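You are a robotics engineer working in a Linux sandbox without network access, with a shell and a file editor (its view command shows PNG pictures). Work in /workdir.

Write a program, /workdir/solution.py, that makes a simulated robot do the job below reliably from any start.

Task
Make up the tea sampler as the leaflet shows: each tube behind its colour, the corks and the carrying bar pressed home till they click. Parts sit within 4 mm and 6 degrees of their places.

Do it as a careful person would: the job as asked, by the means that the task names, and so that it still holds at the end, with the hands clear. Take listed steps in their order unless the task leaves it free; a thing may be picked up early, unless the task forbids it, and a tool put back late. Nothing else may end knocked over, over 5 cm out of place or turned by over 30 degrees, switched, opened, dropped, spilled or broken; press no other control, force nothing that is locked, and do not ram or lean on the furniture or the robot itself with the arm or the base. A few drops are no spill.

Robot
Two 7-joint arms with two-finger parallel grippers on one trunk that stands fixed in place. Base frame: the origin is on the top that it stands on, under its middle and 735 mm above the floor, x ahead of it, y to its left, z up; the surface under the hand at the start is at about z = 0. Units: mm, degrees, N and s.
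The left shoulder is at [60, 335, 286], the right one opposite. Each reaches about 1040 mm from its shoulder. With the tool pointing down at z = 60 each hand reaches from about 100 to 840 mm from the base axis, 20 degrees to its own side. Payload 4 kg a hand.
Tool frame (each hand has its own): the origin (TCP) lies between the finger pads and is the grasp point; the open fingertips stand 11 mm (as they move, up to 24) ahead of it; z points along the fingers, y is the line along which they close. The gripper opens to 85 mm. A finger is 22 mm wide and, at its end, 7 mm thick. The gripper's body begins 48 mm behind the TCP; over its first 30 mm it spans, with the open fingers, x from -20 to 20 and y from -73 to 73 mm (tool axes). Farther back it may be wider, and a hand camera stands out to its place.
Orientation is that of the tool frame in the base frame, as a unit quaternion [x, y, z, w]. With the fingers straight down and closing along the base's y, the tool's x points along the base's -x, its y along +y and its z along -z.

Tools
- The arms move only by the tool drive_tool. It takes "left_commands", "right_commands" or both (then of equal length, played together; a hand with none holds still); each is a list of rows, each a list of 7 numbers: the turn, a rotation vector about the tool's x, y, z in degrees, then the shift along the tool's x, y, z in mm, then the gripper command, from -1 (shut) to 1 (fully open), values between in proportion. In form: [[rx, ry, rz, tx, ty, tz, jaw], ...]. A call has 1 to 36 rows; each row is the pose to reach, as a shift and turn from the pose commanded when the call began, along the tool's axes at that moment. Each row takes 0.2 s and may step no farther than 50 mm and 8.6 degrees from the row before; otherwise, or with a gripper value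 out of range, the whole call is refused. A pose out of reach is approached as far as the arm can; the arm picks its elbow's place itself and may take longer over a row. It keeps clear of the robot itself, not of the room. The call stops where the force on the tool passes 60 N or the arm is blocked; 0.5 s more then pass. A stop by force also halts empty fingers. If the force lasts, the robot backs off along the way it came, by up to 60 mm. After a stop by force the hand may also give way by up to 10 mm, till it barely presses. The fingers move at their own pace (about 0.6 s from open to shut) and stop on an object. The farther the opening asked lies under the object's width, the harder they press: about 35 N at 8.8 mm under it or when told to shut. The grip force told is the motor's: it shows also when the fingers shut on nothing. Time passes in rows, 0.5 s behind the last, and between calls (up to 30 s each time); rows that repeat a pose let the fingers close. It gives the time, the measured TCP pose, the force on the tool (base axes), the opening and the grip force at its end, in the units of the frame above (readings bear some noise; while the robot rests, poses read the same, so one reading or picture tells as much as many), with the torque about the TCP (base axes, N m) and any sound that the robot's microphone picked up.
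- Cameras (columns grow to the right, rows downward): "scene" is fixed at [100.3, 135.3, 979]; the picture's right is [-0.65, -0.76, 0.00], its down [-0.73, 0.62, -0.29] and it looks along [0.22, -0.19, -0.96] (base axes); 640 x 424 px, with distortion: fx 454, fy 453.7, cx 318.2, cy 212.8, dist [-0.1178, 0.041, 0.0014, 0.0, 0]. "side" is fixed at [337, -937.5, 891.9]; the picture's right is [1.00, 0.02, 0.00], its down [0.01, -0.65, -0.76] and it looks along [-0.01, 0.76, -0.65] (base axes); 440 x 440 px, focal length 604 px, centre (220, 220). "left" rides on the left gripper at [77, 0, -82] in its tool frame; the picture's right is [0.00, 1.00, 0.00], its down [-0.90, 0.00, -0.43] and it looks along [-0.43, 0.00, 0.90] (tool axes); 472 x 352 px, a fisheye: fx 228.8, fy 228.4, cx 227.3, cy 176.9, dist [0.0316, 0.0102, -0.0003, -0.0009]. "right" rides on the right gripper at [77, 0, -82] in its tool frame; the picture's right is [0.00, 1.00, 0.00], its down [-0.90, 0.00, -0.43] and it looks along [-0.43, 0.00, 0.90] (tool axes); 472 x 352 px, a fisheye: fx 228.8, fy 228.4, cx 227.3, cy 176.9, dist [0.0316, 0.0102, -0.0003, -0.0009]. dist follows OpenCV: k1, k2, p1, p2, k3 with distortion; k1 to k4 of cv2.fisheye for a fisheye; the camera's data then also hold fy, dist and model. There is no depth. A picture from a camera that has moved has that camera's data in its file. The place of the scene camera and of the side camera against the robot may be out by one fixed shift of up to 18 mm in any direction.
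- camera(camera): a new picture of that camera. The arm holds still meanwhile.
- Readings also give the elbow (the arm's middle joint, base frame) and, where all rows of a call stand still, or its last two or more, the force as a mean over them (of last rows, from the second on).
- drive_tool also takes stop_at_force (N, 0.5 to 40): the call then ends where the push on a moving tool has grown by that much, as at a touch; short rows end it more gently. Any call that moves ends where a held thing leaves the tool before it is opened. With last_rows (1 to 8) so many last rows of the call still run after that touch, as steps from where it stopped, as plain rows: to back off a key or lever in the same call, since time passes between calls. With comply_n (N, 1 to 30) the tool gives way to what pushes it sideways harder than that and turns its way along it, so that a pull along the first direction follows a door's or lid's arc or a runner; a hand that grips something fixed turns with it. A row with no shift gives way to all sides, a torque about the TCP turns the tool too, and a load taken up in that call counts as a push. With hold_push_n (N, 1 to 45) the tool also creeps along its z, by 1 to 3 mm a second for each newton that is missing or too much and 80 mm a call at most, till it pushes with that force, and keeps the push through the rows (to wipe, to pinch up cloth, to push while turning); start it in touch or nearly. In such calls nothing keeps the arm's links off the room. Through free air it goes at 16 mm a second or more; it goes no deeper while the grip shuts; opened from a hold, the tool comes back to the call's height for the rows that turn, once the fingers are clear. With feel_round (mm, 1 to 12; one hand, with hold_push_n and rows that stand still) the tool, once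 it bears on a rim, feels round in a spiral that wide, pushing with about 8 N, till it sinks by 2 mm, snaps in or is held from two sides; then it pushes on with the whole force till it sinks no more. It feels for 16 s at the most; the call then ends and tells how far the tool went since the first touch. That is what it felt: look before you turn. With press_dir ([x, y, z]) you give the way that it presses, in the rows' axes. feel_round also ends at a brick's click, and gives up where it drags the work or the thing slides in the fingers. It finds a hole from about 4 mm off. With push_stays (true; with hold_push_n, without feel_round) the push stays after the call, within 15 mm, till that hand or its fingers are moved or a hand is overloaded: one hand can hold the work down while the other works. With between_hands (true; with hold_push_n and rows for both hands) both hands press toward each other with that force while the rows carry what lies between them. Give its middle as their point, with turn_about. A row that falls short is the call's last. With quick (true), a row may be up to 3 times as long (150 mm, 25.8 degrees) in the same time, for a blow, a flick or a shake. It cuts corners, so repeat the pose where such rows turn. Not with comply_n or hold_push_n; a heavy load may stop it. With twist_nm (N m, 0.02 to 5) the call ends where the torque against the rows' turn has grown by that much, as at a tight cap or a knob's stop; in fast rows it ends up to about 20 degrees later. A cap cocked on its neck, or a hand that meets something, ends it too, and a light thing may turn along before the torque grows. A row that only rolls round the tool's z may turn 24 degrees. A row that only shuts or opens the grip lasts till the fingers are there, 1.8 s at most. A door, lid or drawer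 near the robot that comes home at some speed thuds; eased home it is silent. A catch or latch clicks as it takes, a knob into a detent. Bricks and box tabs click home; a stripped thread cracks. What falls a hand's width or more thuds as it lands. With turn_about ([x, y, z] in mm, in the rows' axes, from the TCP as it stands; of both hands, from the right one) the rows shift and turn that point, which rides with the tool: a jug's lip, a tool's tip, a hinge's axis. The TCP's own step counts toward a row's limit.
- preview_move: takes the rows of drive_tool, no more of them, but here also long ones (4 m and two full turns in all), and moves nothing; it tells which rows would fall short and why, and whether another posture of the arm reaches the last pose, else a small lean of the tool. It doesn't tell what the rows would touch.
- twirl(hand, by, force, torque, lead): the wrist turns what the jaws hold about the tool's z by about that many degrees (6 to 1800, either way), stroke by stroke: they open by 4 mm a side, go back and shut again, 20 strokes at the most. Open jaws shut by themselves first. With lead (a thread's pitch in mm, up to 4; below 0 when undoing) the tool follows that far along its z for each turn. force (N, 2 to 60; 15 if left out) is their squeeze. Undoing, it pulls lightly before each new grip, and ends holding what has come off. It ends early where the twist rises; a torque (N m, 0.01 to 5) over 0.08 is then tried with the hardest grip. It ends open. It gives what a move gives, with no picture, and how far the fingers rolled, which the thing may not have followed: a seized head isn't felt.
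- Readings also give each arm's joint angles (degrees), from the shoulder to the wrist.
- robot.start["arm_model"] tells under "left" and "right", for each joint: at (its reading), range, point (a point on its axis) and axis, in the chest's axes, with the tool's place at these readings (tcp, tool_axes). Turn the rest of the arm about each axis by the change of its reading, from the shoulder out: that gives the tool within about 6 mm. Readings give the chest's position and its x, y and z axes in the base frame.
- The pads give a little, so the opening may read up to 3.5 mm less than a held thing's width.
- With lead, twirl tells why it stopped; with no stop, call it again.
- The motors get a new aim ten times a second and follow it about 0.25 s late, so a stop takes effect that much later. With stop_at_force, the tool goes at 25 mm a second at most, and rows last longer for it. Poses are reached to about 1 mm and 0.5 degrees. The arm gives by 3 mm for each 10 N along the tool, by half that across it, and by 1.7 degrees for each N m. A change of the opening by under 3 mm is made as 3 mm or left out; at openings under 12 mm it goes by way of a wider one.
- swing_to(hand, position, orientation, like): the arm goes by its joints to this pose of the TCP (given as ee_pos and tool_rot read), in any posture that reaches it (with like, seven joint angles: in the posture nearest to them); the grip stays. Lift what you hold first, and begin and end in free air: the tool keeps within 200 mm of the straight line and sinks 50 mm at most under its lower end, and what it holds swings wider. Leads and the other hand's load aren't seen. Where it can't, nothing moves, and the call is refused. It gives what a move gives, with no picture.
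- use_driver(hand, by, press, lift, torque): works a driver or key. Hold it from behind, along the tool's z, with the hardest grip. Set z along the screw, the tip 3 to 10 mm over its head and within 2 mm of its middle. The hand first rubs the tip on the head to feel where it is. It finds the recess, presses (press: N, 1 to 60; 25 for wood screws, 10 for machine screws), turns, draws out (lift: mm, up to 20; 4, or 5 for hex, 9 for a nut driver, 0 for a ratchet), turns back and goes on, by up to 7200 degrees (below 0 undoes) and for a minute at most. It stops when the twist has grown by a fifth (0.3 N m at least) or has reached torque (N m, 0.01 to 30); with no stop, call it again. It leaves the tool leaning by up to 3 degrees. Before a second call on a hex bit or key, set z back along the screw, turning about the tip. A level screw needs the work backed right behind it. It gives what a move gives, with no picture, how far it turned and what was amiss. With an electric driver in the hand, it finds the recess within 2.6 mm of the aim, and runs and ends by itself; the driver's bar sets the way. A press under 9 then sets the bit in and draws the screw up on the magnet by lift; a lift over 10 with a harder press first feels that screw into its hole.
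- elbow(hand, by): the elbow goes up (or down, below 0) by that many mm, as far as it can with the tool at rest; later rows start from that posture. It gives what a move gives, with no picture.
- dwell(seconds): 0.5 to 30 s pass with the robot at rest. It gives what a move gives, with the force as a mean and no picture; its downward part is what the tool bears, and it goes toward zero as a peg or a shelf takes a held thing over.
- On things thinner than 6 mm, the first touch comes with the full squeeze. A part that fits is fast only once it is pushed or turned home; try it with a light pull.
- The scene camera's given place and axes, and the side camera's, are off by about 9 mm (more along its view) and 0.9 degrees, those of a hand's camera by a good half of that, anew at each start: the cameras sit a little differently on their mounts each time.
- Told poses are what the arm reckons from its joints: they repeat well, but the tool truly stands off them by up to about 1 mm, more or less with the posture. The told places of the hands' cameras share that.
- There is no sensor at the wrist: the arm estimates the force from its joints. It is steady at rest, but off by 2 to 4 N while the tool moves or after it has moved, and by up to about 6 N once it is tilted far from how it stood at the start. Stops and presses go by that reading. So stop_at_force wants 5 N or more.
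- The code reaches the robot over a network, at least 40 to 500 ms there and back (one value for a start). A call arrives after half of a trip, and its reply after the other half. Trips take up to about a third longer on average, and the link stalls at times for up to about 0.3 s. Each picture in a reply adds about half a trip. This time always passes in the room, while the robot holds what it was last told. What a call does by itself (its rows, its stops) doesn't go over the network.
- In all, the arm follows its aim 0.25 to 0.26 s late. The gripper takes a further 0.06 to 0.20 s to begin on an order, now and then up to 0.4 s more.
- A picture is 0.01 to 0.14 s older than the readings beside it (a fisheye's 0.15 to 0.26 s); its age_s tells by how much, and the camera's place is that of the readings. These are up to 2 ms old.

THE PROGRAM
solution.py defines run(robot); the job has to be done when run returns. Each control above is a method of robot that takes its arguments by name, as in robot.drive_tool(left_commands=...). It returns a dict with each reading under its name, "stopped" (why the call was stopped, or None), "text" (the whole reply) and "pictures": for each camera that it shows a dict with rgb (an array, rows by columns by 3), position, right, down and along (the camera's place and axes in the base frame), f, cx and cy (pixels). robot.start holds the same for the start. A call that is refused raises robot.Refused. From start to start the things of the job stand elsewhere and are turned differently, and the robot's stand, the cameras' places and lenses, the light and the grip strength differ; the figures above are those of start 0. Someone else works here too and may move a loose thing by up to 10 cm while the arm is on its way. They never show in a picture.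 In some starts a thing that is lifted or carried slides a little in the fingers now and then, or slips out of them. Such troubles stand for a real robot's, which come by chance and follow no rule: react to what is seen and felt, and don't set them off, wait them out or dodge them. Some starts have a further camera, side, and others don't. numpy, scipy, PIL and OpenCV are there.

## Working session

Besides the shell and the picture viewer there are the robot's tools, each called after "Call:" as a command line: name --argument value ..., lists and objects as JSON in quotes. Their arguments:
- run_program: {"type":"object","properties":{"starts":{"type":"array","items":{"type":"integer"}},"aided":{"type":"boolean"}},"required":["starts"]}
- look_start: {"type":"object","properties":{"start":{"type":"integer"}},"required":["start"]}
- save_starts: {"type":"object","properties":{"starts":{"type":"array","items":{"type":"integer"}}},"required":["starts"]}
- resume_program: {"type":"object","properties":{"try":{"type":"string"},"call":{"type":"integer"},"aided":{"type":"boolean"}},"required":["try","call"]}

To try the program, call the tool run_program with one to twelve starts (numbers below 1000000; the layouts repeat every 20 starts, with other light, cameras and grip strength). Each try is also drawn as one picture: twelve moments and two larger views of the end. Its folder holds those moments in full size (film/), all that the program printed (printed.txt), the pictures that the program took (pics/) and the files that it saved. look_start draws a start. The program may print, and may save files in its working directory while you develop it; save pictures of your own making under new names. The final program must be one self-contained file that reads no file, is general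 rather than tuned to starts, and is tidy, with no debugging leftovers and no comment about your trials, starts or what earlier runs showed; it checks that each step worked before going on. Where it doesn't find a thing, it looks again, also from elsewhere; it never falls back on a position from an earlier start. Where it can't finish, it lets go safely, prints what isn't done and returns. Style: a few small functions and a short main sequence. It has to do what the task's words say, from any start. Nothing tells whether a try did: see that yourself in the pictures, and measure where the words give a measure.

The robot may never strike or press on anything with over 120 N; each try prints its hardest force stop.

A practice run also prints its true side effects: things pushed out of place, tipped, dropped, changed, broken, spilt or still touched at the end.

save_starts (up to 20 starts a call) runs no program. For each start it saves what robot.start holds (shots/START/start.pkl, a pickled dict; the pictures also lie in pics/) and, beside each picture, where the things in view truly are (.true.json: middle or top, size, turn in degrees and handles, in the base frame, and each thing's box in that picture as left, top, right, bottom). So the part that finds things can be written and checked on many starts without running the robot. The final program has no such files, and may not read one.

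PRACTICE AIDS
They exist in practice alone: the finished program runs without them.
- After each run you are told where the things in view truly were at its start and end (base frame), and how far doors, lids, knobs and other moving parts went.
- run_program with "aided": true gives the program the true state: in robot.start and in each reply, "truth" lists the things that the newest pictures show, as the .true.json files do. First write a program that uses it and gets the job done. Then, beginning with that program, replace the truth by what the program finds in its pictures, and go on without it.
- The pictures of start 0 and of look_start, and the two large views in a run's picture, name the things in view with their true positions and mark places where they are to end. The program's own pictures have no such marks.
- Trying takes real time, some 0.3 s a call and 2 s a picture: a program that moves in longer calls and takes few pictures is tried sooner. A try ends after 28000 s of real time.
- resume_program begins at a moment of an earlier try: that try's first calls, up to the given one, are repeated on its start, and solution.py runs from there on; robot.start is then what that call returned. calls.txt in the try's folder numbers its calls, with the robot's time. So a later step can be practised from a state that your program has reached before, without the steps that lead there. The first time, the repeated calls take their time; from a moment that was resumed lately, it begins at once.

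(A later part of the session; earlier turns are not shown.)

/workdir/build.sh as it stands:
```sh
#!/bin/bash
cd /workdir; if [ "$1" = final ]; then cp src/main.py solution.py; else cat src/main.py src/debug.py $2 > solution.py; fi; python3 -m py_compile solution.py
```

Call:
run_program --starts '[40,41,42,43,44,48]' --aided true

```text
start 40: the program ran to its end; ended at 142 s after 98 calls; force stops 0; side effects: none; picture: runs/021_start40/film.png
truly, at the start (base frame, mm): hole plate middle [311.0, -4.0, 21.0], turned -90.0 degrees; green tea tube middle [291.0, 196.0, 57.0], turned -90.0 degrees; yellow tea tube middle [291.0, 316.0, 57.0], turned -90.0 degrees; red tea tube middle [391.0, 226.0, 57.0], turned -90.0 degrees; blue tea tube middle [291.0, 256.0, 57.0], turned -90.0 degrees; white tea tube middle [391.0, 286.0, 57.0], turned -90.0 degrees; cork middle [297.0, -191.0, 22.0], turned 29.0 degrees; cork middle [301.0, -264.0, 22.0], turned -90.0 degrees; cork middle [301.0, -324.0, 22.0], turned -90.0 degrees; cork middle [381.0, -234.0, 22.0], turned -90.0 degrees; cork middle [381.0, -294.0, 22.0], turned -90.0 degrees; carrying bar middle [241.0, -4.0, 26.0], turned -90.0 degrees; sampler rack middle [413.0, -4.0, 79.0], turned -90.0 degrees; sampler work board middle [351.0, -4.0, 16.0], turned -90.0 degrees; sampler leaflet middle [614.0, -133.0, 133.0], turned -90.0 degrees
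truly, at the end (base frame, mm): hole plate middle [311.0, -4.0, 21.0], turned -90.0 degrees; green tea tube middle [291.0, 196.0, 57.0], turned -90.0 degrees; yellow tea tube middle [291.0, 316.0, 57.0], turned -90.0 degrees; red tea tube middle [391.0, 226.0, 57.0], turned -90.0 degrees; blue tea tube middle [291.0, 256.0, 57.0], turned -90.0 degrees; white tea tube middle [391.0, 286.0, 57.0], turned -90.0 degrees; cork middle [251.0, -192.0, 22.0], turned 159.0 degrees; cork middle [357.0, -263.0, 22.0], turned -88.0 degrees; cork middle [301.0, -324.0, 22.0], turned -90.0 degrees; cork middle [460.0, -234.0, 22.0], turned -91.0 degrees; cork middle [381.0, -294.0, 22.0], turned -90.0 degrees; carrying bar middle [266.0, -5.0, 18.0], turned -90.0 degrees; sampler leaflet middle [614.0, -133.0, 133.0], turned -90.0 degrees; sampler work board middle [351.0, -4.0, 16.0], turned -90.0 degrees; sampler rack middle [413.0, -4.0, 79.0], turned -90.0 degrees
INJECTED cork row 1 of 5 rise
INJECTED cork row 2 of 5 rise
INJECTED cork row 3 of 5 rise
INJECTED carrying bar row 4 of 7 travel

start 41: the program ran to its end; ended at 134 s after 98 calls; force stops 0; side effects: none; picture: runs/021_start41/film.png
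truly, at the start (base frame, mm): hole plate middle [317.0, 30.0, 21.0], turned -82.0 degrees; green tea tube middle [291.0, 246.0, 57.0], turned -90.0 degrees; yellow tea tube middle [291.0, 366.0, 57.0], turned -90.0 degrees; red tea tube middle [391.0, 276.0, 57.0], turned -90.0 degrees; blue tea tube middle [291.0, 306.0, 57.0], turned -90.0 degrees; white tea tube middle [391.0, 336.0, 57.0], turned -90.0 degrees; cork middle [315.0, -146.0, 22.0], turned -95.0 degrees; cork middle [301.0, -214.0, 22.0], turned -90.0 degrees; cork middle [301.0, -274.0, 22.0], turned -90.0 degrees; cork middle [381.0, -184.0, 22.0], turned -90.0 degrees; cork middle [381.0, -244.0, 22.0], turned -90.0 degrees; carrying bar middle [241.0, 46.0, 26.0], turned -90.0 degrees; sampler leaflet middle [627.0, -57.0, 133.0], turned -90.0 degrees; sampler rack middle [414.0, 46.0, 79.0], turned -90.0 degrees; sampler work board middle [351.0, 46.0, 16.0], turned -90.0 degrees
truly, at the end (base frame, mm): hole plate middle [316.0, 30.0, 21.0], turned -83.0 degrees; green tea tube middle [291.0, 246.0, 57.0], turned -90.0 degrees; yellow tea tube middle [291.0, 366.0, 57.0], turned -90.0 degrees; red tea tube middle [391.0, 276.0, 57.0], turned -90.0 degrees; blue tea tube middle [291.0, 306.0, 57.0], turned -90.0 degrees; white tea tube middle [391.0, 336.0, 57.0], turned -90.0 degrees; cork middle [276.0, -116.0, 22.0], turned -150.0 degrees; cork middle [132.0, -214.0, 13.0], turned -91.0 degrees; cork middle [301.0, -274.0, 22.0], turned -90.0 degrees; cork middle [438.0, -184.0, 22.0], turned -91.0 degrees; cork middle [381.0, -244.0, 22.0], turned -90.0 degrees; carrying bar middle [356.0, 45.0, 22.0], turned -88.0 degrees; sampler leaflet middle [627.0, -57.0, 133.0], turned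 -90.0 degrees; sampler work board middle [351.0, 46.0, 16.0], turned -90.0 degrees; sampler rack middle [414.0, 46.0, 79.0], turned -90.0 degrees
INJECTED cork row 2 of 5 rise
INJECTED cork row 2 of 5 rise
INJECTED cork row 4 of 5 rise
INJECTED carrying bar row 4 of 7 travel

start 42: the program ran to its end; ended at 156 s after 101 calls; force stops 0; side effects: none; picture: runs/021_start42/film.png
truly, at the start (base frame, mm): hole plate middle [289.0, -1.0, 21.0], turned 91.0 degrees; green tea tube middle [291.0, 196.0, 57.0], turned -90.0 degrees; yellow tea tube middle [291.0, 316.0, 57.0], turned -90.0 degrees; red tea tube middle [391.0, 226.0, 57.0], turned -90.0 degrees; blue tea tube middle [291.0, 256.0, 57.0], turned -90.0 degrees; white tea tube middle [391.0, 286.0, 57.0], turned -90.0 degrees; cork middle [301.0, -204.0, 22.0], turned -90.0 degrees; cork middle [301.0, -264.0, 22.0], turned -90.0 degrees; cork middle [295.0, -309.0, 22.0], turned 176.0 degrees; cork middle [381.0, -234.0, 22.0], turned -90.0 degrees; cork middle [381.0, -294.0, 22.0], turned -90.0 degrees; carrying bar middle [241.0, -4.0, 26.0], turned -90.0 degrees; sampler leaflet middle [617.0, -142.0, 133.0], turned -90.0 degrees; sampler rack middle [413.0, -4.0, 79.0], turned -90.0 degrees; sampler work board middle [351.0, -4.0, 16.0], turned -90.0 degrees
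truly, at the end (base frame, mm): hole plate middle [285.0, -1.0, 21.0], turned 91.0 degrees; green tea tube middle [291.0, 196.0, 57.0], turned -90.0 degrees; yellow tea tube middle [291.0, 316.0, 57.0], turned -90.0 degrees; red tea tube middle [391.0, 226.0, 57.0], turned -90.0 degrees; blue tea tube middle [291.0, 256.0, 57.0], turned -90.0 degrees; white tea tube middle [391.0, 286.0, 57.0], turned -90.0 degrees; cork middle [249.0, -204.0, 22.0], turned -89.0 degrees; cork middle [255.0, -282.0, 22.0], turned -47.0 degrees; cork middle [295.0, -309.0, 22.0], turned 176.0 degrees; cork middle [434.0, -235.0, 22.0], turned -89.0 degrees; cork middle [381.0, -294.0, 22.0], turned -90.0 degrees; carrying bar middle [239.0, -3.0, 26.0], turned -90.0 degrees; sampler leaflet middle [617.0, -142.0, 133.0], turned -90.0 degrees; sampler work board middle [351.0, -4.0, 16.0], turned -90.0 degrees; sampler rack middle [413.0, -4.0, 79.0], turned -90.0 degrees
INJECTED cork row 3 of 5 rise
INJECTED cork row 2 of 5 rise
INJECTED cork row 3 of 5 rise
INJECTED carrying bar row 4 of 5 rise
INJECTED hole plate row 1 of 5 rise

start 43: the program ran to its end; ended at 158 s after 99 calls; force stops 0; side effects: none; picture: runs/021_start43/film.png
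truly, at the start (base frame, mm): hole plate middle [308.0, 21.0, 21.0], turned -98.0 degrees; green tea tube middle [291.0, 196.0, 57.0], turned -90.0 degrees; yellow tea tube middle [291.0, 316.0, 57.0], turned -90.0 degrees; red tea tube middle [391.0, 226.0, 57.0], turned -90.0 degrees; blue tea tube middle [291.0, 256.0, 57.0], turned -90.0 degrees; white tea tube middle [391.0, 286.0, 57.0], turned -90.0 degrees; cork middle [319.0, -193.0, 22.0], turned -76.0 degrees; cork middle [315.0, -255.0, 22.0], turned 52.0 degrees; cork middle [301.0, -324.0, 22.0], turned -90.0 degrees; cork middle [381.0, -234.0, 22.0], turned -90.0 degrees; cork middle [381.0, -294.0, 22.0], turned -90.0 degrees; carrying bar middle [241.0, -4.0, 26.0], turned -90.0 degrees; sampler work board middle [351.0, -4.0, 16.0], turned -90.0 degrees; sampler rack middle [413.0, -4.0, 79.0], turned -90.0 degrees; sampler leaflet middle [620.0, -163.0, 133.0], turned -89.0 degrees
truly, at the end (base frame, mm): hole plate middle [307.0, 21.0, 21.0], turned -98.0 degrees; green tea tube middle [291.0, 196.0, 57.0], turned -90.0 degrees; yellow tea tube middle [291.0, 316.0, 57.0], turned -90.0 degrees; red tea tube middle [391.0, 226.0, 57.0], turned -90.0 degrees; blue tea tube middle [291.0, 256.0, 57.0], turned -90.0 degrees; white tea tube middle [391.0, 286.0, 57.0], turned -90.0 degrees; cork middle [364.0, -165.0, 22.0], turned -101.0 degrees; cork middle [315.0, -255.0, 22.0], turned 52.0 degrees; cork middle [301.0, -324.0, 22.0], turned -90.0 degrees; cork middle [381.0, -235.0, 22.0], turned -90.0 degrees; cork middle [381.0, -294.0, 22.0], turned -90.0 degrees; carrying bar middle [238.0, -3.0, 26.0], turned -96.0 degrees; sampler leaflet middle [620.0, -163.0, 133.0], turned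 -89.0 degrees; sampler work board middle [351.0, -4.0, 16.0], turned -90.0 degrees; sampler rack middle [413.0, -4.0, 79.0], turned -90.0 degrees
INJECTED cork row 4 of 8 travel
INJECTED cork row 0 of 5 rise
INJECTED cork row 1 of 5 rise
INJECTED carrying bar row 4 of 5 rise
INJECTED hole plate row 2 of 5 rise

start 44: the program ran to its end; ended at 143 s after 102 calls; force stops 0; side effects: none; picture: runs/021_start44/film.png
truly, at the start (base frame, mm): hole plate middle [311.0, -4.0, 21.0], turned -90.0 degrees; green tea tube middle [291.0, 196.0, 57.0], turned -90.0 degrees; yellow tea tube middle [291.0, 316.0, 57.0], turned -90.0 degrees; red tea tube middle [391.0, 226.0, 57.0], turned -90.0 degrees; blue tea tube middle [291.0, 256.0, 57.0], turned -90.0 degrees; white tea tube middle [391.0, 286.0, 57.0], turned -90.0 degrees; cork middle [305.0, -213.0, 22.0], turned 85.0 degrees; cork middle [301.0, -264.0, 22.0], turned -90.0 degrees; cork middle [301.0, -324.0, 22.0], turned -90.0 degrees; cork middle [376.0, -223.0, 22.0], turned 115.0 degrees; cork middle [381.0, -294.0, 22.0], turned -90.0 degrees; carrying bar middle [241.0, -4.0, 26.0], turned -90.0 degrees; sampler leaflet middle [615.0, -144.0, 133.0], turned -90.0 degrees; sampler rack middle [413.0, -4.0, 79.0], turned -90.0 degrees; sampler work board middle [351.0, -4.0, 16.0], turned -90.0 degrees
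truly, at the end (base frame, mm): hole plate middle [313.0, -6.0, 21.0], turned -91.0 degrees; green tea tube middle [291.0, 196.0, 57.0], turned -90.0 degrees; yellow tea tube middle [291.0, 316.0, 57.0], turned -90.0 degrees; red tea tube middle [391.0, 226.0, 57.0], turned -90.0 degrees; blue tea tube middle [291.0, 256.0, 57.0], turned -90.0 degrees; white tea tube middle [391.0, 286.0, 57.0], turned -90.0 degrees; cork middle [326.0, -167.0, 22.0], turned 84.0 degrees; cork middle [138.0, -279.0, 13.0], turned -55.0 degrees; cork middle [301.0, -324.0, 22.0], turned -90.0 degrees; cork middle [373.0, -225.0, 22.0], turned 118.0 degrees; cork middle [381.0, -294.0, 22.0], turned -90.0 degrees; carrying bar middle [243.0, -6.0, 26.0], turned -90.0 degrees; sampler leaflet middle [615.0, -144.0, 133.0], turned -90.0 degrees; sampler work board middle [351.0, -4.0, 16.0], turned -90.0 degrees; sampler rack middle [413.0, -4.0, 79.0], turned -90.0 degrees
INJECTED cork row 1 of 8 travel
INJECTED cork row 4 of 5 rise
INJECTED cork row 4 of 5 rise
INJECTED carrying bar row 1 of 5 rise
INJECTED hole plate row 2 of 5 rise

start 48: the program ran to its end; ended at 157 s after 104 calls; force stops 0; side effects: none; picture: runs/021_start48/film.png
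truly, at the start (base frame, mm): hole plate middle [261.0, 63.0, 21.0], turned 99.0 degrees; green tea tube middle [241.0, 246.0, 57.0], turned -90.0 degrees; yellow tea tube middle [241.0, 366.0, 57.0], turned -90.0 degrees; red tea tube middle [341.0, 276.0, 57.0], turned -90.0 degrees; blue tea tube middle [241.0, 306.0, 57.0], turned -90.0 degrees; white tea tube middle [341.0, 336.0, 57.0], turned -90.0 degrees; cork middle [251.0, -154.0, 22.0], turned -90.0 degrees; cork middle [251.0, -214.0, 22.0], turned -90.0 degrees; cork middle [251.0, -274.0, 22.0], turned -90.0 degrees; cork middle [331.0, -184.0, 22.0], turned -90.0 degrees; cork middle [331.0, -244.0, 22.0], turned -90.0 degrees; carrying bar middle [191.0, 46.0, 26.0], turned -90.0 degrees; sampler leaflet middle [567.0, -100.0, 133.0], turned -91.0 degrees; sampler rack middle [364.0, 46.0, 79.0], turned -90.0 degrees; sampler work board middle [301.0, 46.0, 16.0], turned -90.0 degrees
truly, at the end (base frame, mm): hole plate middle [258.0, 59.0, 21.0], turned 97.0 degrees; green tea tube middle [241.0, 246.0, 57.0], turned -90.0 degrees; yellow tea tube middle [241.0, 366.0, 57.0], turned -90.0 degrees; red tea tube middle [341.0, 276.0, 57.0], turned -90.0 degrees; blue tea tube middle [241.0, 306.0, 57.0], turned -90.0 degrees; white tea tube middle [341.0, 336.0, 57.0], turned -90.0 degrees; cork middle [292.0, -123.0, 23.0], turned -93.0 degrees; cork middle [251.0, -214.0, 22.0], turned -90.0 degrees; cork middle [251.0, -274.0, 22.0], turned -90.0 degrees; cork middle [190.0, -130.0, 22.0], turned -118.0 degrees; cork middle [379.0, -264.0, 22.0], turned -135.0 degrees; carrying bar middle [192.0, 49.0, 26.0], turned -90.0 degrees; sampler leaflet middle [567.0, -100.0, 133.0], turned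 -91.0 degrees; sampler work board middle [301.0, 46.0, 16.0], turned -90.0 degrees; sampler rack middle [364.0, 46.0, 79.0], turned -90.0 degrees
INJECTED cork row 2 of 8 travel
INJECTED cork row 0 of 8 travel
INJECTED cork row 2 of 5 rise
INJECTED carrying bar row 3 of 5 rise
INJECTED hole plate row 0 of 4 travel
```

```bash
cd /workdir && for r in runs/021_*; do echo $r; grep ^END $r/log.txt | grep -v "rack\|-90.0 0$" | cut -c5- | tr '\n' ';'; echo; done; ls runs/021_start41/pics | tail -5; ls runs/021_start41/film
```

```text
runs/021_start40
cork [251.0, -192.0, 22.0] [9.0, 35.0] 159.0 180;cork [357.0, -263.0, 22.0] [9.0, 35.0] -88.0 180;cork [460.0, -234.0, 22.0] [5.0, 39.0] -91.0 71;carrying bar [266.0, -5.0, 18.0] [9.0, 26.0] -90.0 180;
runs/021_start41
hole plate [316.0, 30.0, 21.0] [9.0, 34.0] -83.0 11;cork [276.0, -116.0, 22.0] [9.0, 35.0] -150.0 180;cork [132.0, -214.0, 13.0] [0.0, 26.0] -91.0 180;cork [438.0, -184.0, 22.0] [9.0, 35.0] -91.0 180;carrying bar [356.0, 45.0, 22.0] [9.0, 36.0] -88.0 58;
runs/021_start42
hole plate [285.0, -1.0, 21.0] [9.0, 33.0] 91.0 18;cork [249.0, -204.0, 22.0] [9.0, 35.0] -89.0 180;cork [255.0, -282.0, 22.0] [9.0, 35.0] -47.0 180;cork [295.0, -309.0, 22.0] [9.0, 35.0] 176.0 0;cork [434.0, -235.0, 22.0] [9.0, 35.0] -89.0 180;
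runs/021_start43
hole plate [307.0, 21.0, 21.0] [17.0, 25.0] -98.0 0;cork [364.0, -165.0, 22.0] [1.0, 42.0] -101.0 71;cork [315.0, -255.0, 22.0] [9.0, 35.0] 52.0 0;carrying bar [238.0, -3.0, 26.0] [17.0, 34.0] -96.0 0;
runs/021_start44
hole plate [313.0, -6.0, 21.0] [17.0, 25.0] -91.0 0;cork [326.0, -167.0, 22.0] [3.0, 40.0] 84.0 71;cork [138.0, -279.0, 13.0] [0.0, 26.0] -55.0 180;cork [373.0, -225.0, 22.0] [9.0, 35.0] 118.0 0;
runs/021_start48
hole plate [258.0, 59.0, 21.0] [17.0, 25.0] 97.0 0;cork [292.0, -123.0, 23.0] [4.0, 41.0] -93.0 94;cork [190.0, -130.0, 22.0] [9.0, 35.0] -118.0 180;cork [379.0, -264.0, 22.0] [9.0, 35.0] -135.0 180;
109_right.png
111_right.json
111_right.png
119_scene.json
119_scene.png
00_0s.png
01_13s.png
02_25s.png
03_38s.png
04_50s.png
05_62s.png
06_82s.png
07_96s.png
08_108s.png
09_120s.png
10_133s.png
11_134s.png
```

```bash
cd /workdir && ./build.sh dev
```

```text
(no output)
```

Call:
run_program --starts '[28,29,30,31,36,49,56,57,77,68,65,50]' --aided true

```text
start 28: the program ran to its end; ended at 645 s after 449 calls; force stops 0; side effects: none; picture: runs/022_start28/film.png
truly, at the start (base frame, mm): hole plate middle [261.0, 63.0, 21.0], turned 99.0 degrees; green tea tube middle [241.0, 246.0, 57.0], turned -90.0 degrees; yellow tea tube middle [241.0, 366.0, 57.0], turned -90.0 degrees; red tea tube middle [341.0, 276.0, 57.0], turned -90.0 degrees; blue tea tube middle [241.0, 306.0, 57.0], turned -90.0 degrees; white tea tube middle [341.0, 336.0, 57.0], turned -90.0 degrees; cork middle [251.0, -154.0, 22.0], turned -90.0 degrees; cork middle [251.0, -214.0, 22.0], turned -90.0 degrees; cork middle [251.0, -274.0, 22.0], turned -90.0 degrees; cork middle [331.0, -184.0, 22.0], turned -90.0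 degrees; cork middle [331.0, -244.0, 22.0], turned -90.0 degrees; carrying bar middle [191.0, 46.0, 26.0], turned -90.0 degrees; sampler leaflet middle [567.0, -100.0, 133.0], turned -91.0 degrees; sampler rack middle [364.0, 46.0, 79.0], turned -90.0 degrees; sampler work board middle [301.0, 46.0, 16.0], turned -90.0 degrees
truly, at the end (base frame, mm): hole plate middle [371.0, 47.0, 71.0], turned 90.0 degrees; green tea tube middle [371.0, 133.0, 75.0], turned -90.0 degrees; yellow tea tube middle [371.0, 89.0, 75.0], turned -90.0 degrees; red tea tube middle [371.0, 46.0, 75.0], turned -90.0 degrees; blue tea tube middle [371.0, 4.0, 75.0], turned -90.0 degrees; white tea tube middle [371.0, -40.0, 75.0], turned -90.0 degrees; cork middle [371.0, -40.0, 123.0], turned -90.0 degrees; cork middle [371.0, 46.0, 123.0], turned -150.0 degrees; cork middle [371.0, 133.0, 123.0], turned -119.0 degrees; cork middle [371.0, 4.0, 123.0], turned -90.0 degrees; cork middle [371.0, 89.0, 123.0], turned -90.0 degrees; carrying bar middle [371.0, 46.0, 147.0], turned -90.0 degrees; sampler leaflet middle [567.0, -100.0, 133.0], turned -91.0 degrees; sampler work board middle [301.0, 46.0, 16.0], turned -90.0 degrees; sampler rack middle [364.0, 46.0, 79.0], turned -90.0 degrees
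tube: it doesn't go in
The tea sampler is made up.

start 29: the program ran to its end; ended at 608 s after 378 calls; force stops 0; side effects: none; picture: runs/022_start29/film.png
truly, at the start (base frame, mm): hole plate middle [261.0, 46.0, 21.0], turned -90.0 degrees; green tea tube middle [241.0, 246.0, 57.0], turned -90.0 degrees; yellow tea tube middle [241.0, 366.0, 57.0], turned -90.0 degrees; red tea tube middle [341.0, 276.0, 57.0], turned -90.0 degrees; blue tea tube middle [241.0, 306.0, 57.0], turned -90.0 degrees; white tea tube middle [341.0, 336.0, 57.0], turned -90.0 degrees; cork middle [251.0, -154.0, 22.0], turned -90.0 degrees; cork middle [259.0, -214.0, 22.0], turned -33.0 degrees; cork middle [251.0, -274.0, 22.0], turned -90.0 degrees; cork middle [331.0, -184.0, 22.0], turned -90.0 degrees; cork middle [341.0, -235.0, 22.0], turned -87.0 degrees; carrying bar middle [191.0, 46.0, 26.0], turned -90.0 degrees; sampler leaflet middle [566.0, -74.0, 133.0], turned -90.0 degrees; sampler rack middle [364.0, 46.0, 79.0], turned -90.0 degrees; sampler work board middle [301.0, 46.0, 16.0], turned -90.0 degrees
truly, at the end (base frame, mm): hole plate middle [371.0, 47.0, 71.0], turned -90.0 degrees; green tea tube middle [371.0, 132.0, 75.0], turned -102.0 degrees; yellow tea tube middle [371.0, 89.0, 75.0], turned -87.0 degrees; red tea tube middle [371.0, 46.0, 75.0], turned -90.0 degrees; blue tea tube middle [372.0, 4.0, 75.0], turned -102.0 degrees; white tea tube middle [372.0, -40.0, 75.0], turned -90.0 degrees; cork middle [372.0, -40.0, 123.0], turned -90.0 degrees; cork middle [371.0, 89.0, 123.0], turned -93.0 degrees; cork middle [371.0, 132.0, 123.0], turned -118.0 degrees; cork middle [372.0, 4.0, 123.0], turned -90.0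 degrees; cork middle [371.0, 46.0, 123.0], turned -86.0 degrees; carrying bar middle [371.0, 46.0, 147.0], turned -90.0 degrees; sampler leaflet middle [566.0, -74.0, 133.0], turned -90.0 degrees; sampler work board middle [301.0, 46.0, 16.0], turned -90.0 degrees; sampler rack middle [364.0, 46.0, 79.0], turned -90.0 degrees
The tea sampler is made up.

start 30: the program ran to its end; ended at 508 s after 340 calls; force stops 0; side effects: none; picture: runs/022_start30/film.png
truly, at the start (base frame, mm): hole plate middle [311.0, -104.0, 21.0], turned -90.0 degrees; green tea tube middle [291.0, 96.0, 57.0], turned -90.0 degrees; yellow tea tube middle [291.0, 216.0, 57.0], turned -90.0 degrees; red tea tube middle [391.0, 126.0, 57.0], turned -90.0 degrees; blue tea tube middle [291.0, 156.0, 57.0], turned -90.0 degrees; white tea tube middle [391.0, 186.0, 57.0], turned -90.0 degrees; cork middle [301.0, -304.0, 22.0], turned -90.0 degrees; cork middle [301.0, -364.0, 22.0], turned -90.0 degrees; cork middle [301.0, -424.0, 22.0], turned -90.0 degrees; cork middle [381.0, -334.0, 22.0], turned -90.0 degrees; cork middle [381.0, -394.0, 22.0], turned -90.0 degrees; carrying bar middle [241.0, -104.0, 26.0], turned -90.0 degrees; sampler rack middle [414.0, -104.0, 79.0], turned -90.0 degrees; sampler leaflet middle [626.0, -222.0, 133.0], turned -91.0 degrees; sampler work board middle [351.0, -104.0, 16.0], turned -90.0 degrees
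truly, at the end (base frame, mm): hole plate middle [422.0, -104.0, 71.0], turned -90.0 degrees; green tea tube middle [422.0, -18.0, 75.0], turned -90.0 degrees; yellow tea tube middle [422.0, -60.0, 75.0], turned -90.0 degrees; red tea tube middle [421.0, -104.0, 75.0], turned -90.0 degrees; blue tea tube middle [422.0, -146.0, 75.0], turned -90.0 degrees; white tea tube middle [422.0, -190.0, 75.0], turned -90.0 degrees; cork middle [422.0, -146.0, 123.0], turned -90.0 degrees; cork middle [422.0, -60.0, 123.0], turned -90.0 degrees; cork middle [422.0, -18.0, 123.0], turned -90.0 degrees; cork middle [422.0, -190.0, 123.0], turned -90.0 degrees; cork middle [421.0, -104.0, 123.0], turned -90.0 degrees; carrying bar middle [421.0, -104.0, 147.0], turned -90.0 degrees; sampler leaflet middle [626.0, -222.0, 133.0], turned -91.0 degrees; sampler work board middle [351.0, -104.0, 16.0], turned -90.0 degrees; sampler rack middle [414.0, -104.0, 79.0], turned -90.0 degrees
The tea sampler is made up.

start 31: the program ran to its end; ended at 490 s after 347 calls; force stops 0; side effects: none; picture: runs/022_start31/film.png
truly, at the start (base frame, mm): hole plate middle [263.0, 13.0, 21.0], turned -92.0 degrees; green tea tube middle [241.0, 196.0, 57.0], turned -90.0 degrees; yellow tea tube middle [241.0, 316.0, 57.0], turned -90.0 degrees; red tea tube middle [341.0, 226.0, 57.0], turned -90.0 degrees; blue tea tube middle [241.0, 256.0, 57.0], turned -90.0 degrees; white tea tube middle [341.0, 286.0, 57.0], turned -90.0 degrees; cork middle [236.0, -194.0, 22.0], turned -42.0 degrees; cork middle [251.0, -264.0, 22.0], turned -90.0 degrees; cork middle [251.0, -324.0, 22.0], turned -90.0 degrees; cork middle [331.0, -234.0, 22.0], turned -90.0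 degrees; cork middle [331.0, -294.0, 22.0], turned -90.0 degrees; carrying bar middle [191.0, -4.0, 26.0], turned -90.0 degrees; sampler leaflet middle [574.0, -116.0, 133.0], turned -92.0 degrees; sampler rack middle [363.0, -4.0, 79.0], turned -90.0 degrees; sampler work board middle [301.0, -4.0, 16.0], turned -90.0 degrees
truly, at the end (base frame, mm): hole plate middle [372.0, -4.0, 71.0], turned -90.0 degrees; green tea tube middle [371.0, 82.0, 75.0], turned -90.0 degrees; yellow tea tube middle [372.0, 39.0, 75.0], turned -90.0 degrees; red tea tube middle [372.0, -4.0, 75.0], turned -90.0 degrees; blue tea tube middle [371.0, -47.0, 75.0], turned -90.0 degrees; white tea tube middle [371.0, -90.0, 75.0], turned -102.0 degrees; cork middle [371.0, -47.0, 123.0], turned -101.0 degrees; cork middle [372.0, -4.0, 123.0], turned -150.0 degrees; cork middle [371.0, 82.0, 123.0], turned -119.0 degrees; cork middle [371.0, -90.0, 123.0], turned -90.0 degrees; cork middle [372.0, 39.0, 123.0], turned -90.0 degrees; carrying bar middle [371.0, -4.0, 147.0], turned -90.0 degrees; sampler leaflet middle [574.0, -116.0, 133.0], turned -92.0 degrees; sampler work board middle [301.0, -4.0, 16.0], turned -90.0 degrees; sampler rack middle [364.0, -4.0, 79.0], turned -90.0 degrees
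The tea sampler is made up.

start 36: the program ran to its end; ended at 136 s after 98 calls; force stops 0; side effects: none; picture: runs/022_start36/film.png
truly, at the start (base frame, mm): hole plate middle [311.0, -104.0, 21.0], turned -90.0 degrees; green tea tube middle [291.0, 96.0, 57.0], turned -90.0 degrees; yellow tea tube middle [291.0, 216.0, 57.0], turned -90.0 degrees; red tea tube middle [391.0, 126.0, 57.0], turned -90.0 degrees; blue tea tube middle [291.0, 156.0, 57.0], turned -90.0 degrees; white tea tube middle [391.0, 186.0, 57.0], turned -90.0 degrees; cork middle [297.0, -316.0, 22.0], turned 103.0 degrees; cork middle [301.0, -364.0, 22.0], turned -90.0 degrees; cork middle [301.0, -424.0, 22.0], turned -90.0 degrees; cork middle [381.0, -334.0, 22.0], turned -90.0 degrees; cork middle [381.0, -394.0, 22.0], turned -90.0 degrees; carrying bar middle [241.0, -104.0, 26.0], turned -90.0 degrees; sampler rack middle [414.0, -104.0, 79.0], turned -90.0 degrees; sampler work board middle [351.0, -104.0, 16.0], turned -90.0 degrees; sampler leaflet middle [616.0, -224.0, 133.0], turned -90.0 degrees
truly, at the end (base frame, mm): hole plate middle [348.0, -105.0, 18.0], turned -90.0 degrees; green tea tube middle [291.0, 96.0, 57.0], turned -90.0 degrees; yellow tea tube middle [291.0, 216.0, 57.0], turned -90.0 degrees; red tea tube middle [391.0, 126.0, 57.0], turned -90.0 degrees; blue tea tube middle [291.0, 156.0, 57.0], turned -90.0 degrees; white tea tube middle [391.0, 186.0, 57.0], turned -90.0 degrees; cork middle [297.0, -316.0, 22.0], turned 103.0 degrees; cork middle [301.0, -364.0, 22.0], turned -90.0 degrees; cork middle [301.0, -424.0, 22.0], turned -90.0 degrees; cork middle [381.0, -334.0, 22.0], turned -90.0 degrees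; cork middle [381.0, -394.0, 22.0], turned -90.0 degrees; carrying bar middle [241.0, -104.0, 26.0], turned -90.0 degrees; sampler rack middle [414.0, -104.0, 79.0], turned -90.0 degrees; sampler work board middle [351.0, -104.0, 16.0], turned -90.0 degrees; sampler leaflet middle [616.0, -224.0, 133.0], turned -90.0 degrees
hole plate: it slipped from the fingers
hole plate: the fingers didn't get down to it
hole plate: the fingers didn't get down to it
hole plate: the fingers didn't get down to it
hole plate: the fingers didn't get down to it
hole plate: the fingers didn't get down to it
Stopped (no success with the hole plate). Not done: hole plate, tube, cork, carrying bar.

start 49: the program ran to its end; ended at 656 s after 454 calls; force stops 0; side effects: none; picture: runs/022_start49/film.png
truly, at the start (base frame, mm): hole plate middle [261.0, 46.0, 21.0], turned -90.0 degrees; green tea tube middle [241.0, 246.0, 57.0], turned -90.0 degrees; yellow tea tube middle [241.0, 366.0, 57.0], turned -90.0 degrees; red tea tube middle [341.0, 276.0, 57.0], turned -90.0 degrees; blue tea tube middle [241.0, 306.0, 57.0], turned -90.0 degrees; white tea tube middle [341.0, 336.0, 57.0], turned -90.0 degrees; cork middle [251.0, -154.0, 22.0], turned -90.0 degrees; cork middle [259.0, -214.0, 22.0], turned -33.0 degrees; cork middle [251.0, -274.0, 22.0], turned -90.0 degrees; cork middle [331.0, -184.0, 22.0], turned -90.0 degrees; cork middle [341.0, -235.0, 22.0], turned -87.0 degrees; carrying bar middle [191.0, 46.0, 26.0], turned -90.0 degrees; sampler leaflet middle [566.0, -74.0, 133.0], turned -90.0 degrees; sampler rack middle [364.0, 46.0, 79.0], turned -90.0 degrees; sampler work board middle [301.0, 46.0, 16.0], turned -90.0 degrees
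truly, at the end (base frame, mm): hole plate middle [372.0, 47.0, 71.0], turned -90.0 degrees; green tea tube middle [372.0, 132.0, 75.0], turned -89.0 degrees; yellow tea tube middle [372.0, 89.0, 75.0], turned -90.0 degrees; red tea tube middle [372.0, 46.0, 75.0], turned -90.0 degrees; blue tea tube middle [372.0, 4.0, 75.0], turned -90.0 degrees; white tea tube middle [371.0, -40.0, 75.0], turned -90.0 degrees; cork middle [372.0, 46.0, 123.0], turned 179.0 degrees; cork middle [372.0, 89.0, 123.0], turned -93.0 degrees; cork middle [372.0, 132.0, 123.0], turned -150.0 degrees; cork middle [371.0, -40.0, 123.0], turned -90.0 degrees; cork middle [372.0, 4.0, 123.0], turned -87.0 degrees; carrying bar middle [371.0, 46.0, 147.0], turned -90.0 degrees; sampler leaflet middle [566.0, -74.0, 133.0], turned -90.0 degrees; sampler work board middle [301.0, 46.0, 16.0], turned -90.0 degrees; sampler rack middle [364.0, 46.0, 79.0], turned -90.0 degrees
tube: it doesn't go in
The tea sampler is made up.

start 56: the program ran to its end; ended at 584 s after 337 calls; force stops 0; side effects: none; picture: runs/022_start56/film.png
truly, at the start (base frame, mm): hole plate middle [311.0, -104.0, 21.0], turned -90.0 degrees; green tea tube middle [291.0, 96.0, 57.0], turned -90.0 degrees; yellow tea tube middle [291.0, 216.0, 57.0], turned -90.0 degrees; red tea tube middle [391.0, 126.0, 57.0], turned -90.0 degrees; blue tea tube middle [291.0, 156.0, 57.0], turned -90.0 degrees; white tea tube middle [391.0, 186.0, 57.0], turned -90.0 degrees; cork middle [297.0, -316.0, 22.0], turned 103.0 degrees; cork middle [301.0, -364.0, 22.0], turned -90.0 degrees; cork middle [301.0, -424.0, 22.0], turned -90.0 degrees; cork middle [381.0, -334.0, 22.0], turned -90.0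 degrees; cork middle [381.0, -394.0, 22.0], turned -90.0 degrees; carrying bar middle [241.0, -104.0, 26.0], turned -90.0 degrees; sampler leaflet middle [616.0, -224.0, 133.0], turned -90.0 degrees; sampler rack middle [413.0, -104.0, 79.0], turned -90.0 degrees; sampler work board middle [351.0, -104.0, 16.0], turned -90.0 degrees
truly, at the end (base frame, mm): hole plate middle [421.0, -103.0, 71.0], turned -90.0 degrees; green tea tube middle [421.0, -18.0, 75.0], turned -90.0 degrees; yellow tea tube middle [420.0, -61.0, 75.0], turned -79.0 degrees; red tea tube middle [422.0, -104.0, 75.0], turned -91.0 degrees; blue tea tube middle [422.0, -147.0, 75.0], turned -90.0 degrees; white tea tube middle [422.0, -190.0, 75.0], turned -90.0 degrees; cork middle [422.0, -190.0, 123.0], turned 73.0 degrees; cork middle [422.0, -104.0, 123.0], turned -91.0 degrees; cork middle [421.0, -18.0, 123.0], turned -90.0 degrees; cork middle [422.0, -147.0, 123.0], turned -90.0 degrees; cork middle [420.0, -61.0, 123.0], turned -90.0 degrees; carrying bar middle [421.0, -104.0, 147.0], turned -90.0 degrees; sampler leaflet middle [616.0, -224.0, 133.0], turned -90.0 degrees; sampler work board middle [351.0, -104.0, 16.0], turned -90.0 degrees; sampler rack middle [414.0, -104.0, 79.0], turned -90.0 degrees
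The tea sampler is made up.

start 57: the program ran to its end; ended at 526 s after 363 calls; force stops 0; side effects: none; picture: runs/022_start57/film.png
truly, at the start (base frame, mm): hole plate middle [311.0, -54.0, 21.0], turned -90.0 degrees; green tea tube middle [291.0, 146.0, 57.0], turned -90.0 degrees; yellow tea tube middle [291.0, 266.0, 57.0], turned -90.0 degrees; red tea tube middle [391.0, 176.0, 57.0], turned -90.0 degrees; blue tea tube middle [291.0, 206.0, 57.0], turned -90.0 degrees; white tea tube middle [391.0, 236.0, 57.0], turned -90.0 degrees; cork middle [301.0, -254.0, 22.0], turned -90.0 degrees; cork middle [301.0, -314.0, 22.0], turned -90.0 degrees; cork middle [319.0, -392.0, 22.0], turned 149.0 degrees; cork middle [397.0, -282.0, 22.0], turned 87.0 degrees; cork middle [388.0, -356.0, 22.0], turned -132.0 degrees; carrying bar middle [241.0, -54.0, 26.0], turned -90.0 degrees; sampler leaflet middle [629.0, -171.0, 133.0], turned -89.0 degrees; sampler rack middle [413.0, -54.0, 79.0], turned -90.0 degrees; sampler work board middle [351.0, -54.0, 16.0], turned -90.0 degrees
truly, at the end (base frame, mm): hole plate middle [422.0, -53.0, 71.0], turned -90.0 degrees; green tea tube middle [422.0, 32.0, 75.0], turned -90.0 degrees; yellow tea tube middle [422.0, -11.0, 75.0], turned -90.0 degrees; red tea tube middle [422.0, -53.0, 75.0], turned -97.0 degrees; blue tea tube middle [422.0, -97.0, 75.0], turned -90.0 degrees; white tea tube middle [422.0, -140.0, 75.0], turned -79.0 degrees; cork middle [422.0, -140.0, 123.0], turned -90.0 degrees; cork middle [422.0, -11.0, 123.0], turned -90.0 degrees; cork middle [422.0, 32.0, 123.0], turned 150.0 degrees; cork middle [422.0, -97.0, 123.0], turned 57.0 degrees;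 cork middle [422.0, -53.0, 123.0], turned -133.0 degrees; carrying bar middle [421.0, -54.0, 147.0], turned -90.0 degrees; sampler leaflet middle [629.0, -171.0, 133.0], turned -89.0 degrees; sampler work board middle [351.0, -54.0, 16.0], turned -90.0 degrees; sampler rack middle [414.0, -54.0, 79.0], turned -90.0 degrees
The tea sampler is made up.

start 77: the program ran to its end; ended at 570 s after 344 calls; force stops 0; side effects: none; picture: runs/022_start77/film.png
truly, at the start (base frame, mm): hole plate middle [311.0, -54.0, 21.0], turned -90.0 degrees; green tea tube middle [291.0, 146.0, 57.0], turned -90.0 degrees; yellow tea tube middle [291.0, 266.0, 57.0], turned -90.0 degrees; red tea tube middle [391.0, 176.0, 57.0], turned -90.0 degrees; blue tea tube middle [291.0, 206.0, 57.0], turned -90.0 degrees; white tea tube middle [391.0, 236.0, 57.0], turned -90.0 degrees; cork middle [301.0, -254.0, 22.0], turned -90.0 degrees; cork middle [301.0, -314.0, 22.0], turned -90.0 degrees; cork middle [319.0, -392.0, 22.0], turned 149.0 degrees; cork middle [397.0, -282.0, 22.0], turned 87.0 degrees; cork middle [388.0, -356.0, 22.0], turned -132.0 degrees; carrying bar middle [241.0, -54.0, 26.0], turned -90.0 degrees; sampler rack middle [413.0, -54.0, 79.0], turned -90.0 degrees; sampler work board middle [351.0, -54.0, 16.0], turned -90.0 degrees; sampler leaflet middle [629.0, -171.0, 133.0], turned -89.0 degrees
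truly, at the end (base frame, mm): hole plate middle [421.0, -53.0, 71.0], turned -90.0 degrees; green tea tube middle [421.0, 32.0, 75.0], turned -83.0 degrees; yellow tea tube middle [422.0, -10.0, 75.0], turned -79.0 degrees; red tea tube middle [422.0, -53.0, 75.0], turned -90.0 degrees; blue tea tube middle [422.0, -96.0, 75.0], turned -90.0 degrees; white tea tube middle [422.0, -139.0, 75.0], turned -83.0 degrees; cork middle [422.0, -139.0, 123.0], turned -90.0 degrees; cork middle [422.0, -10.0, 123.0], turned -120.0 degrees; cork middle [421.0, 32.0, 123.0], turned 150.0 degrees; cork middle [422.0, -96.0, 123.0], turned 57.0 degrees; cork middle [422.0, -53.0, 123.0], turned -132.0 degrees; carrying bar middle [421.0, -54.0, 147.0], turned -90.0 degrees; sampler leaflet middle [629.0, -171.0, 133.0], turned -89.0 degrees; sampler work board middle [351.0, -54.0, 16.0], turned -90.0 degrees; sampler rack middle [414.0, -54.0, 79.0], turned -90.0 degrees
The tea sampler is made up.

start 68: the program ran to its end; ended at 707 s after 472 calls; force stops 0; side effects: none; picture: runs/022_start68/film.png
truly, at the start (base frame, mm): hole plate middle [261.0, 63.0, 21.0], turned 99.0 degrees; green tea tube middle [241.0, 246.0, 57.0], turned -90.0 degrees; yellow tea tube middle [241.0, 366.0, 57.0], turned -90.0 degrees; red tea tube middle [341.0, 276.0, 57.0], turned -90.0 degrees; blue tea tube middle [241.0, 306.0, 57.0], turned -90.0 degrees; white tea tube middle [341.0, 336.0, 57.0], turned -90.0 degrees; cork middle [251.0, -154.0, 22.0], turned -90.0 degrees; cork middle [251.0, -214.0, 22.0], turned -90.0 degrees; cork middle [251.0, -274.0, 22.0], turned -90.0 degrees; cork middle [331.0, -184.0, 22.0], turned -90.0 degrees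; cork middle [331.0, -244.0, 22.0], turned -90.0 degrees; carrying bar middle [191.0, 46.0, 26.0], turned -90.0 degrees; sampler leaflet middle [567.0, -100.0, 133.0], turned -91.0 degrees; sampler rack middle [364.0, 46.0, 79.0], turned -90.0 degrees; sampler work board middle [301.0, 46.0, 16.0], turned -90.0 degrees
truly, at the end (base frame, mm): hole plate middle [371.0, 46.0, 71.0], turned 90.0 degrees; green tea tube middle [372.0, 132.0, 75.0], turned -90.0 degrees; yellow tea tube middle [372.0, 88.0, 75.0], turned -90.0 degrees; red tea tube middle [372.0, 46.0, 75.0], turned -90.0 degrees; blue tea tube middle [372.0, 3.0, 75.0], turned -90.0 degrees; white tea tube middle [371.0, -41.0, 75.0], turned -90.0 degrees; cork middle [372.0, 3.0, 123.0], turned -90.0 degrees; cork middle [372.0, 46.0, 123.0], turned -150.0 degrees; cork middle [372.0, 132.0, 123.0], turned -151.0 degrees; cork middle [371.0, -41.0, 123.0], turned -90.0 degrees; cork middle [372.0, 88.0, 123.0], turned -90.0 degrees; carrying bar middle [371.0, 46.0, 147.0], turned -90.0 degrees; sampler leaflet middle [567.0, -100.0, 133.0], turned -91.0 degrees; sampler work board middle [301.0, 46.0, 16.0], turned -90.0 degrees; sampler rack middle [364.0, 46.0, 79.0], turned -90.0 degrees
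tube: it doesn't go in
The tea sampler is made up.

start 65: the program ran to its end; ended at 612 s after 411 calls; force stops 0; side effects: none; picture: runs/022_start65/film.png
truly, at the start (base frame, mm): hole plate middle [330.0, 9.0, 18.0], turned -89.0 degrees; green tea tube middle [291.0, 246.0, 57.0], turned -90.0 degrees; yellow tea tube middle [291.0, 366.0, 57.0], turned -90.0 degrees; red tea tube middle [391.0, 276.0, 57.0], turned -90.0 degrees; blue tea tube middle [291.0, 306.0, 57.0], turned -90.0 degrees; white tea tube middle [391.0, 336.0, 57.0], turned -90.0 degrees; cork middle [292.0, -160.0, 22.0], turned 127.0 degrees; cork middle [301.0, -214.0, 22.0], turned -90.0 degrees; cork middle [283.0, -269.0, 22.0], turned 51.0 degrees; cork middle [381.0, -184.0, 22.0], turned -90.0 degrees; cork middle [381.0, -244.0, 22.0], turned -90.0 degrees; carrying bar middle [241.0, 46.0, 26.0], turned -90.0 degrees; sampler leaflet middle [623.0, -84.0, 133.0], turned -89.0 degrees; sampler rack middle [414.0, 46.0, 79.0], turned -90.0 degrees; sampler work board middle [351.0, 46.0, 16.0], turned -90.0 degrees
truly, at the end (base frame, mm): hole plate middle [421.0, 47.0, 71.0], turned -90.0 degrees; green tea tube middle [421.0, 133.0, 75.0], turned -90.0 degrees; yellow tea tube middle [421.0, 89.0, 75.0], turned -90.0 degrees; red tea tube middle [422.0, 47.0, 75.0], turned -90.0 degrees; blue tea tube middle [421.0, 3.0, 75.0], turned -90.0 degrees; white tea tube middle [421.0, -40.0, 75.0], turned -90.0 degrees; cork middle [421.0, 3.0, 123.0], turned 127.0 degrees; cork middle [422.0, 47.0, 123.0], turned -90.0 degrees; cork middle [421.0, 133.0, 123.0], turned 48.0 degrees; cork middle [421.0, -40.0, 123.0], turned -90.0 degrees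; cork middle [421.0, 89.0, 123.0], turned -28.0 degrees; carrying bar middle [421.0, 46.0, 147.0], turned -90.0 degrees; sampler leaflet middle [623.0, -84.0, 133.0], turned -89.0 degrees; sampler work board middle [351.0, 46.0, 16.0], turned -90.0 degrees; sampler rack middle [414.0, 46.0, 79.0], turned -90.0 degrees
cork: the fingers missed it
cork: the fingers missed it
The tea sampler is made up.

start 50: the program ran to its end; ended at 491 s after 334 calls; force stops 0; side effects: none; picture: runs/022_start50/film.png
truly, at the start (base frame, mm): hole plate middle [311.0, -104.0, 21.0], turned -90.0 degrees; green tea tube middle [291.0, 96.0, 57.0], turned -90.0 degrees; yellow tea tube middle [291.0, 216.0, 57.0], turned -90.0 degrees; red tea tube middle [391.0, 126.0, 57.0], turned -90.0 degrees; blue tea tube middle [291.0, 156.0, 57.0], turned -90.0 degrees; white tea tube middle [391.0, 186.0, 57.0], turned -90.0 degrees; cork middle [301.0, -304.0, 22.0], turned -90.0 degrees; cork middle [301.0, -364.0, 22.0], turned -90.0 degrees; cork middle [301.0, -424.0, 22.0], turned -90.0 degrees; cork middle [381.0, -334.0, 22.0], turned -90.0 degrees; cork middle [381.0, -394.0, 22.0], turned -90.0 degrees; carrying bar middle [241.0, -104.0, 26.0], turned -90.0 degrees; sampler rack middle [414.0, -104.0, 79.0], turned -90.0 degrees; sampler work board middle [351.0, -104.0, 16.0], turned -90.0 degrees; sampler leaflet middle [626.0, -222.0, 133.0], turned -91.0 degrees
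truly, at the end (base frame, mm): hole plate middle [421.0, -104.0, 71.0], turned -90.0 degrees; green tea tube middle [421.0, -18.0, 75.0], turned -90.0 degrees; yellow tea tube middle [422.0, -61.0, 75.0], turned -90.0 degrees; red tea tube middle [421.0, -104.0, 75.0], turned -89.0 degrees; blue tea tube middle [422.0, -147.0, 75.0], turned -90.0 degrees; white tea tube middle [422.0, -189.0, 75.0], turned -90.0 degrees; cork middle [422.0, -147.0, 123.0], turned -90.0 degrees; cork middle [422.0, -61.0, 123.0], turned -90.0 degrees; cork middle [421.0, -18.0, 123.0], turned -90.0 degrees; cork middle [422.0, -189.0, 123.0], turned -90.0 degrees; cork middle [421.0, -104.0, 123.0], turned -90.0 degrees; carrying bar middle [421.0, -104.0, 147.0], turned -90.0 degrees; sampler leaflet middle [626.0, -222.0, 133.0], turned -91.0 degrees; sampler work board middle [351.0, -104.0, 16.0], turned -90.0 degrees; sampler rack middle [414.0, -104.0, 79.0], turned -90.0 degrees
The tea sampler is made up.
```

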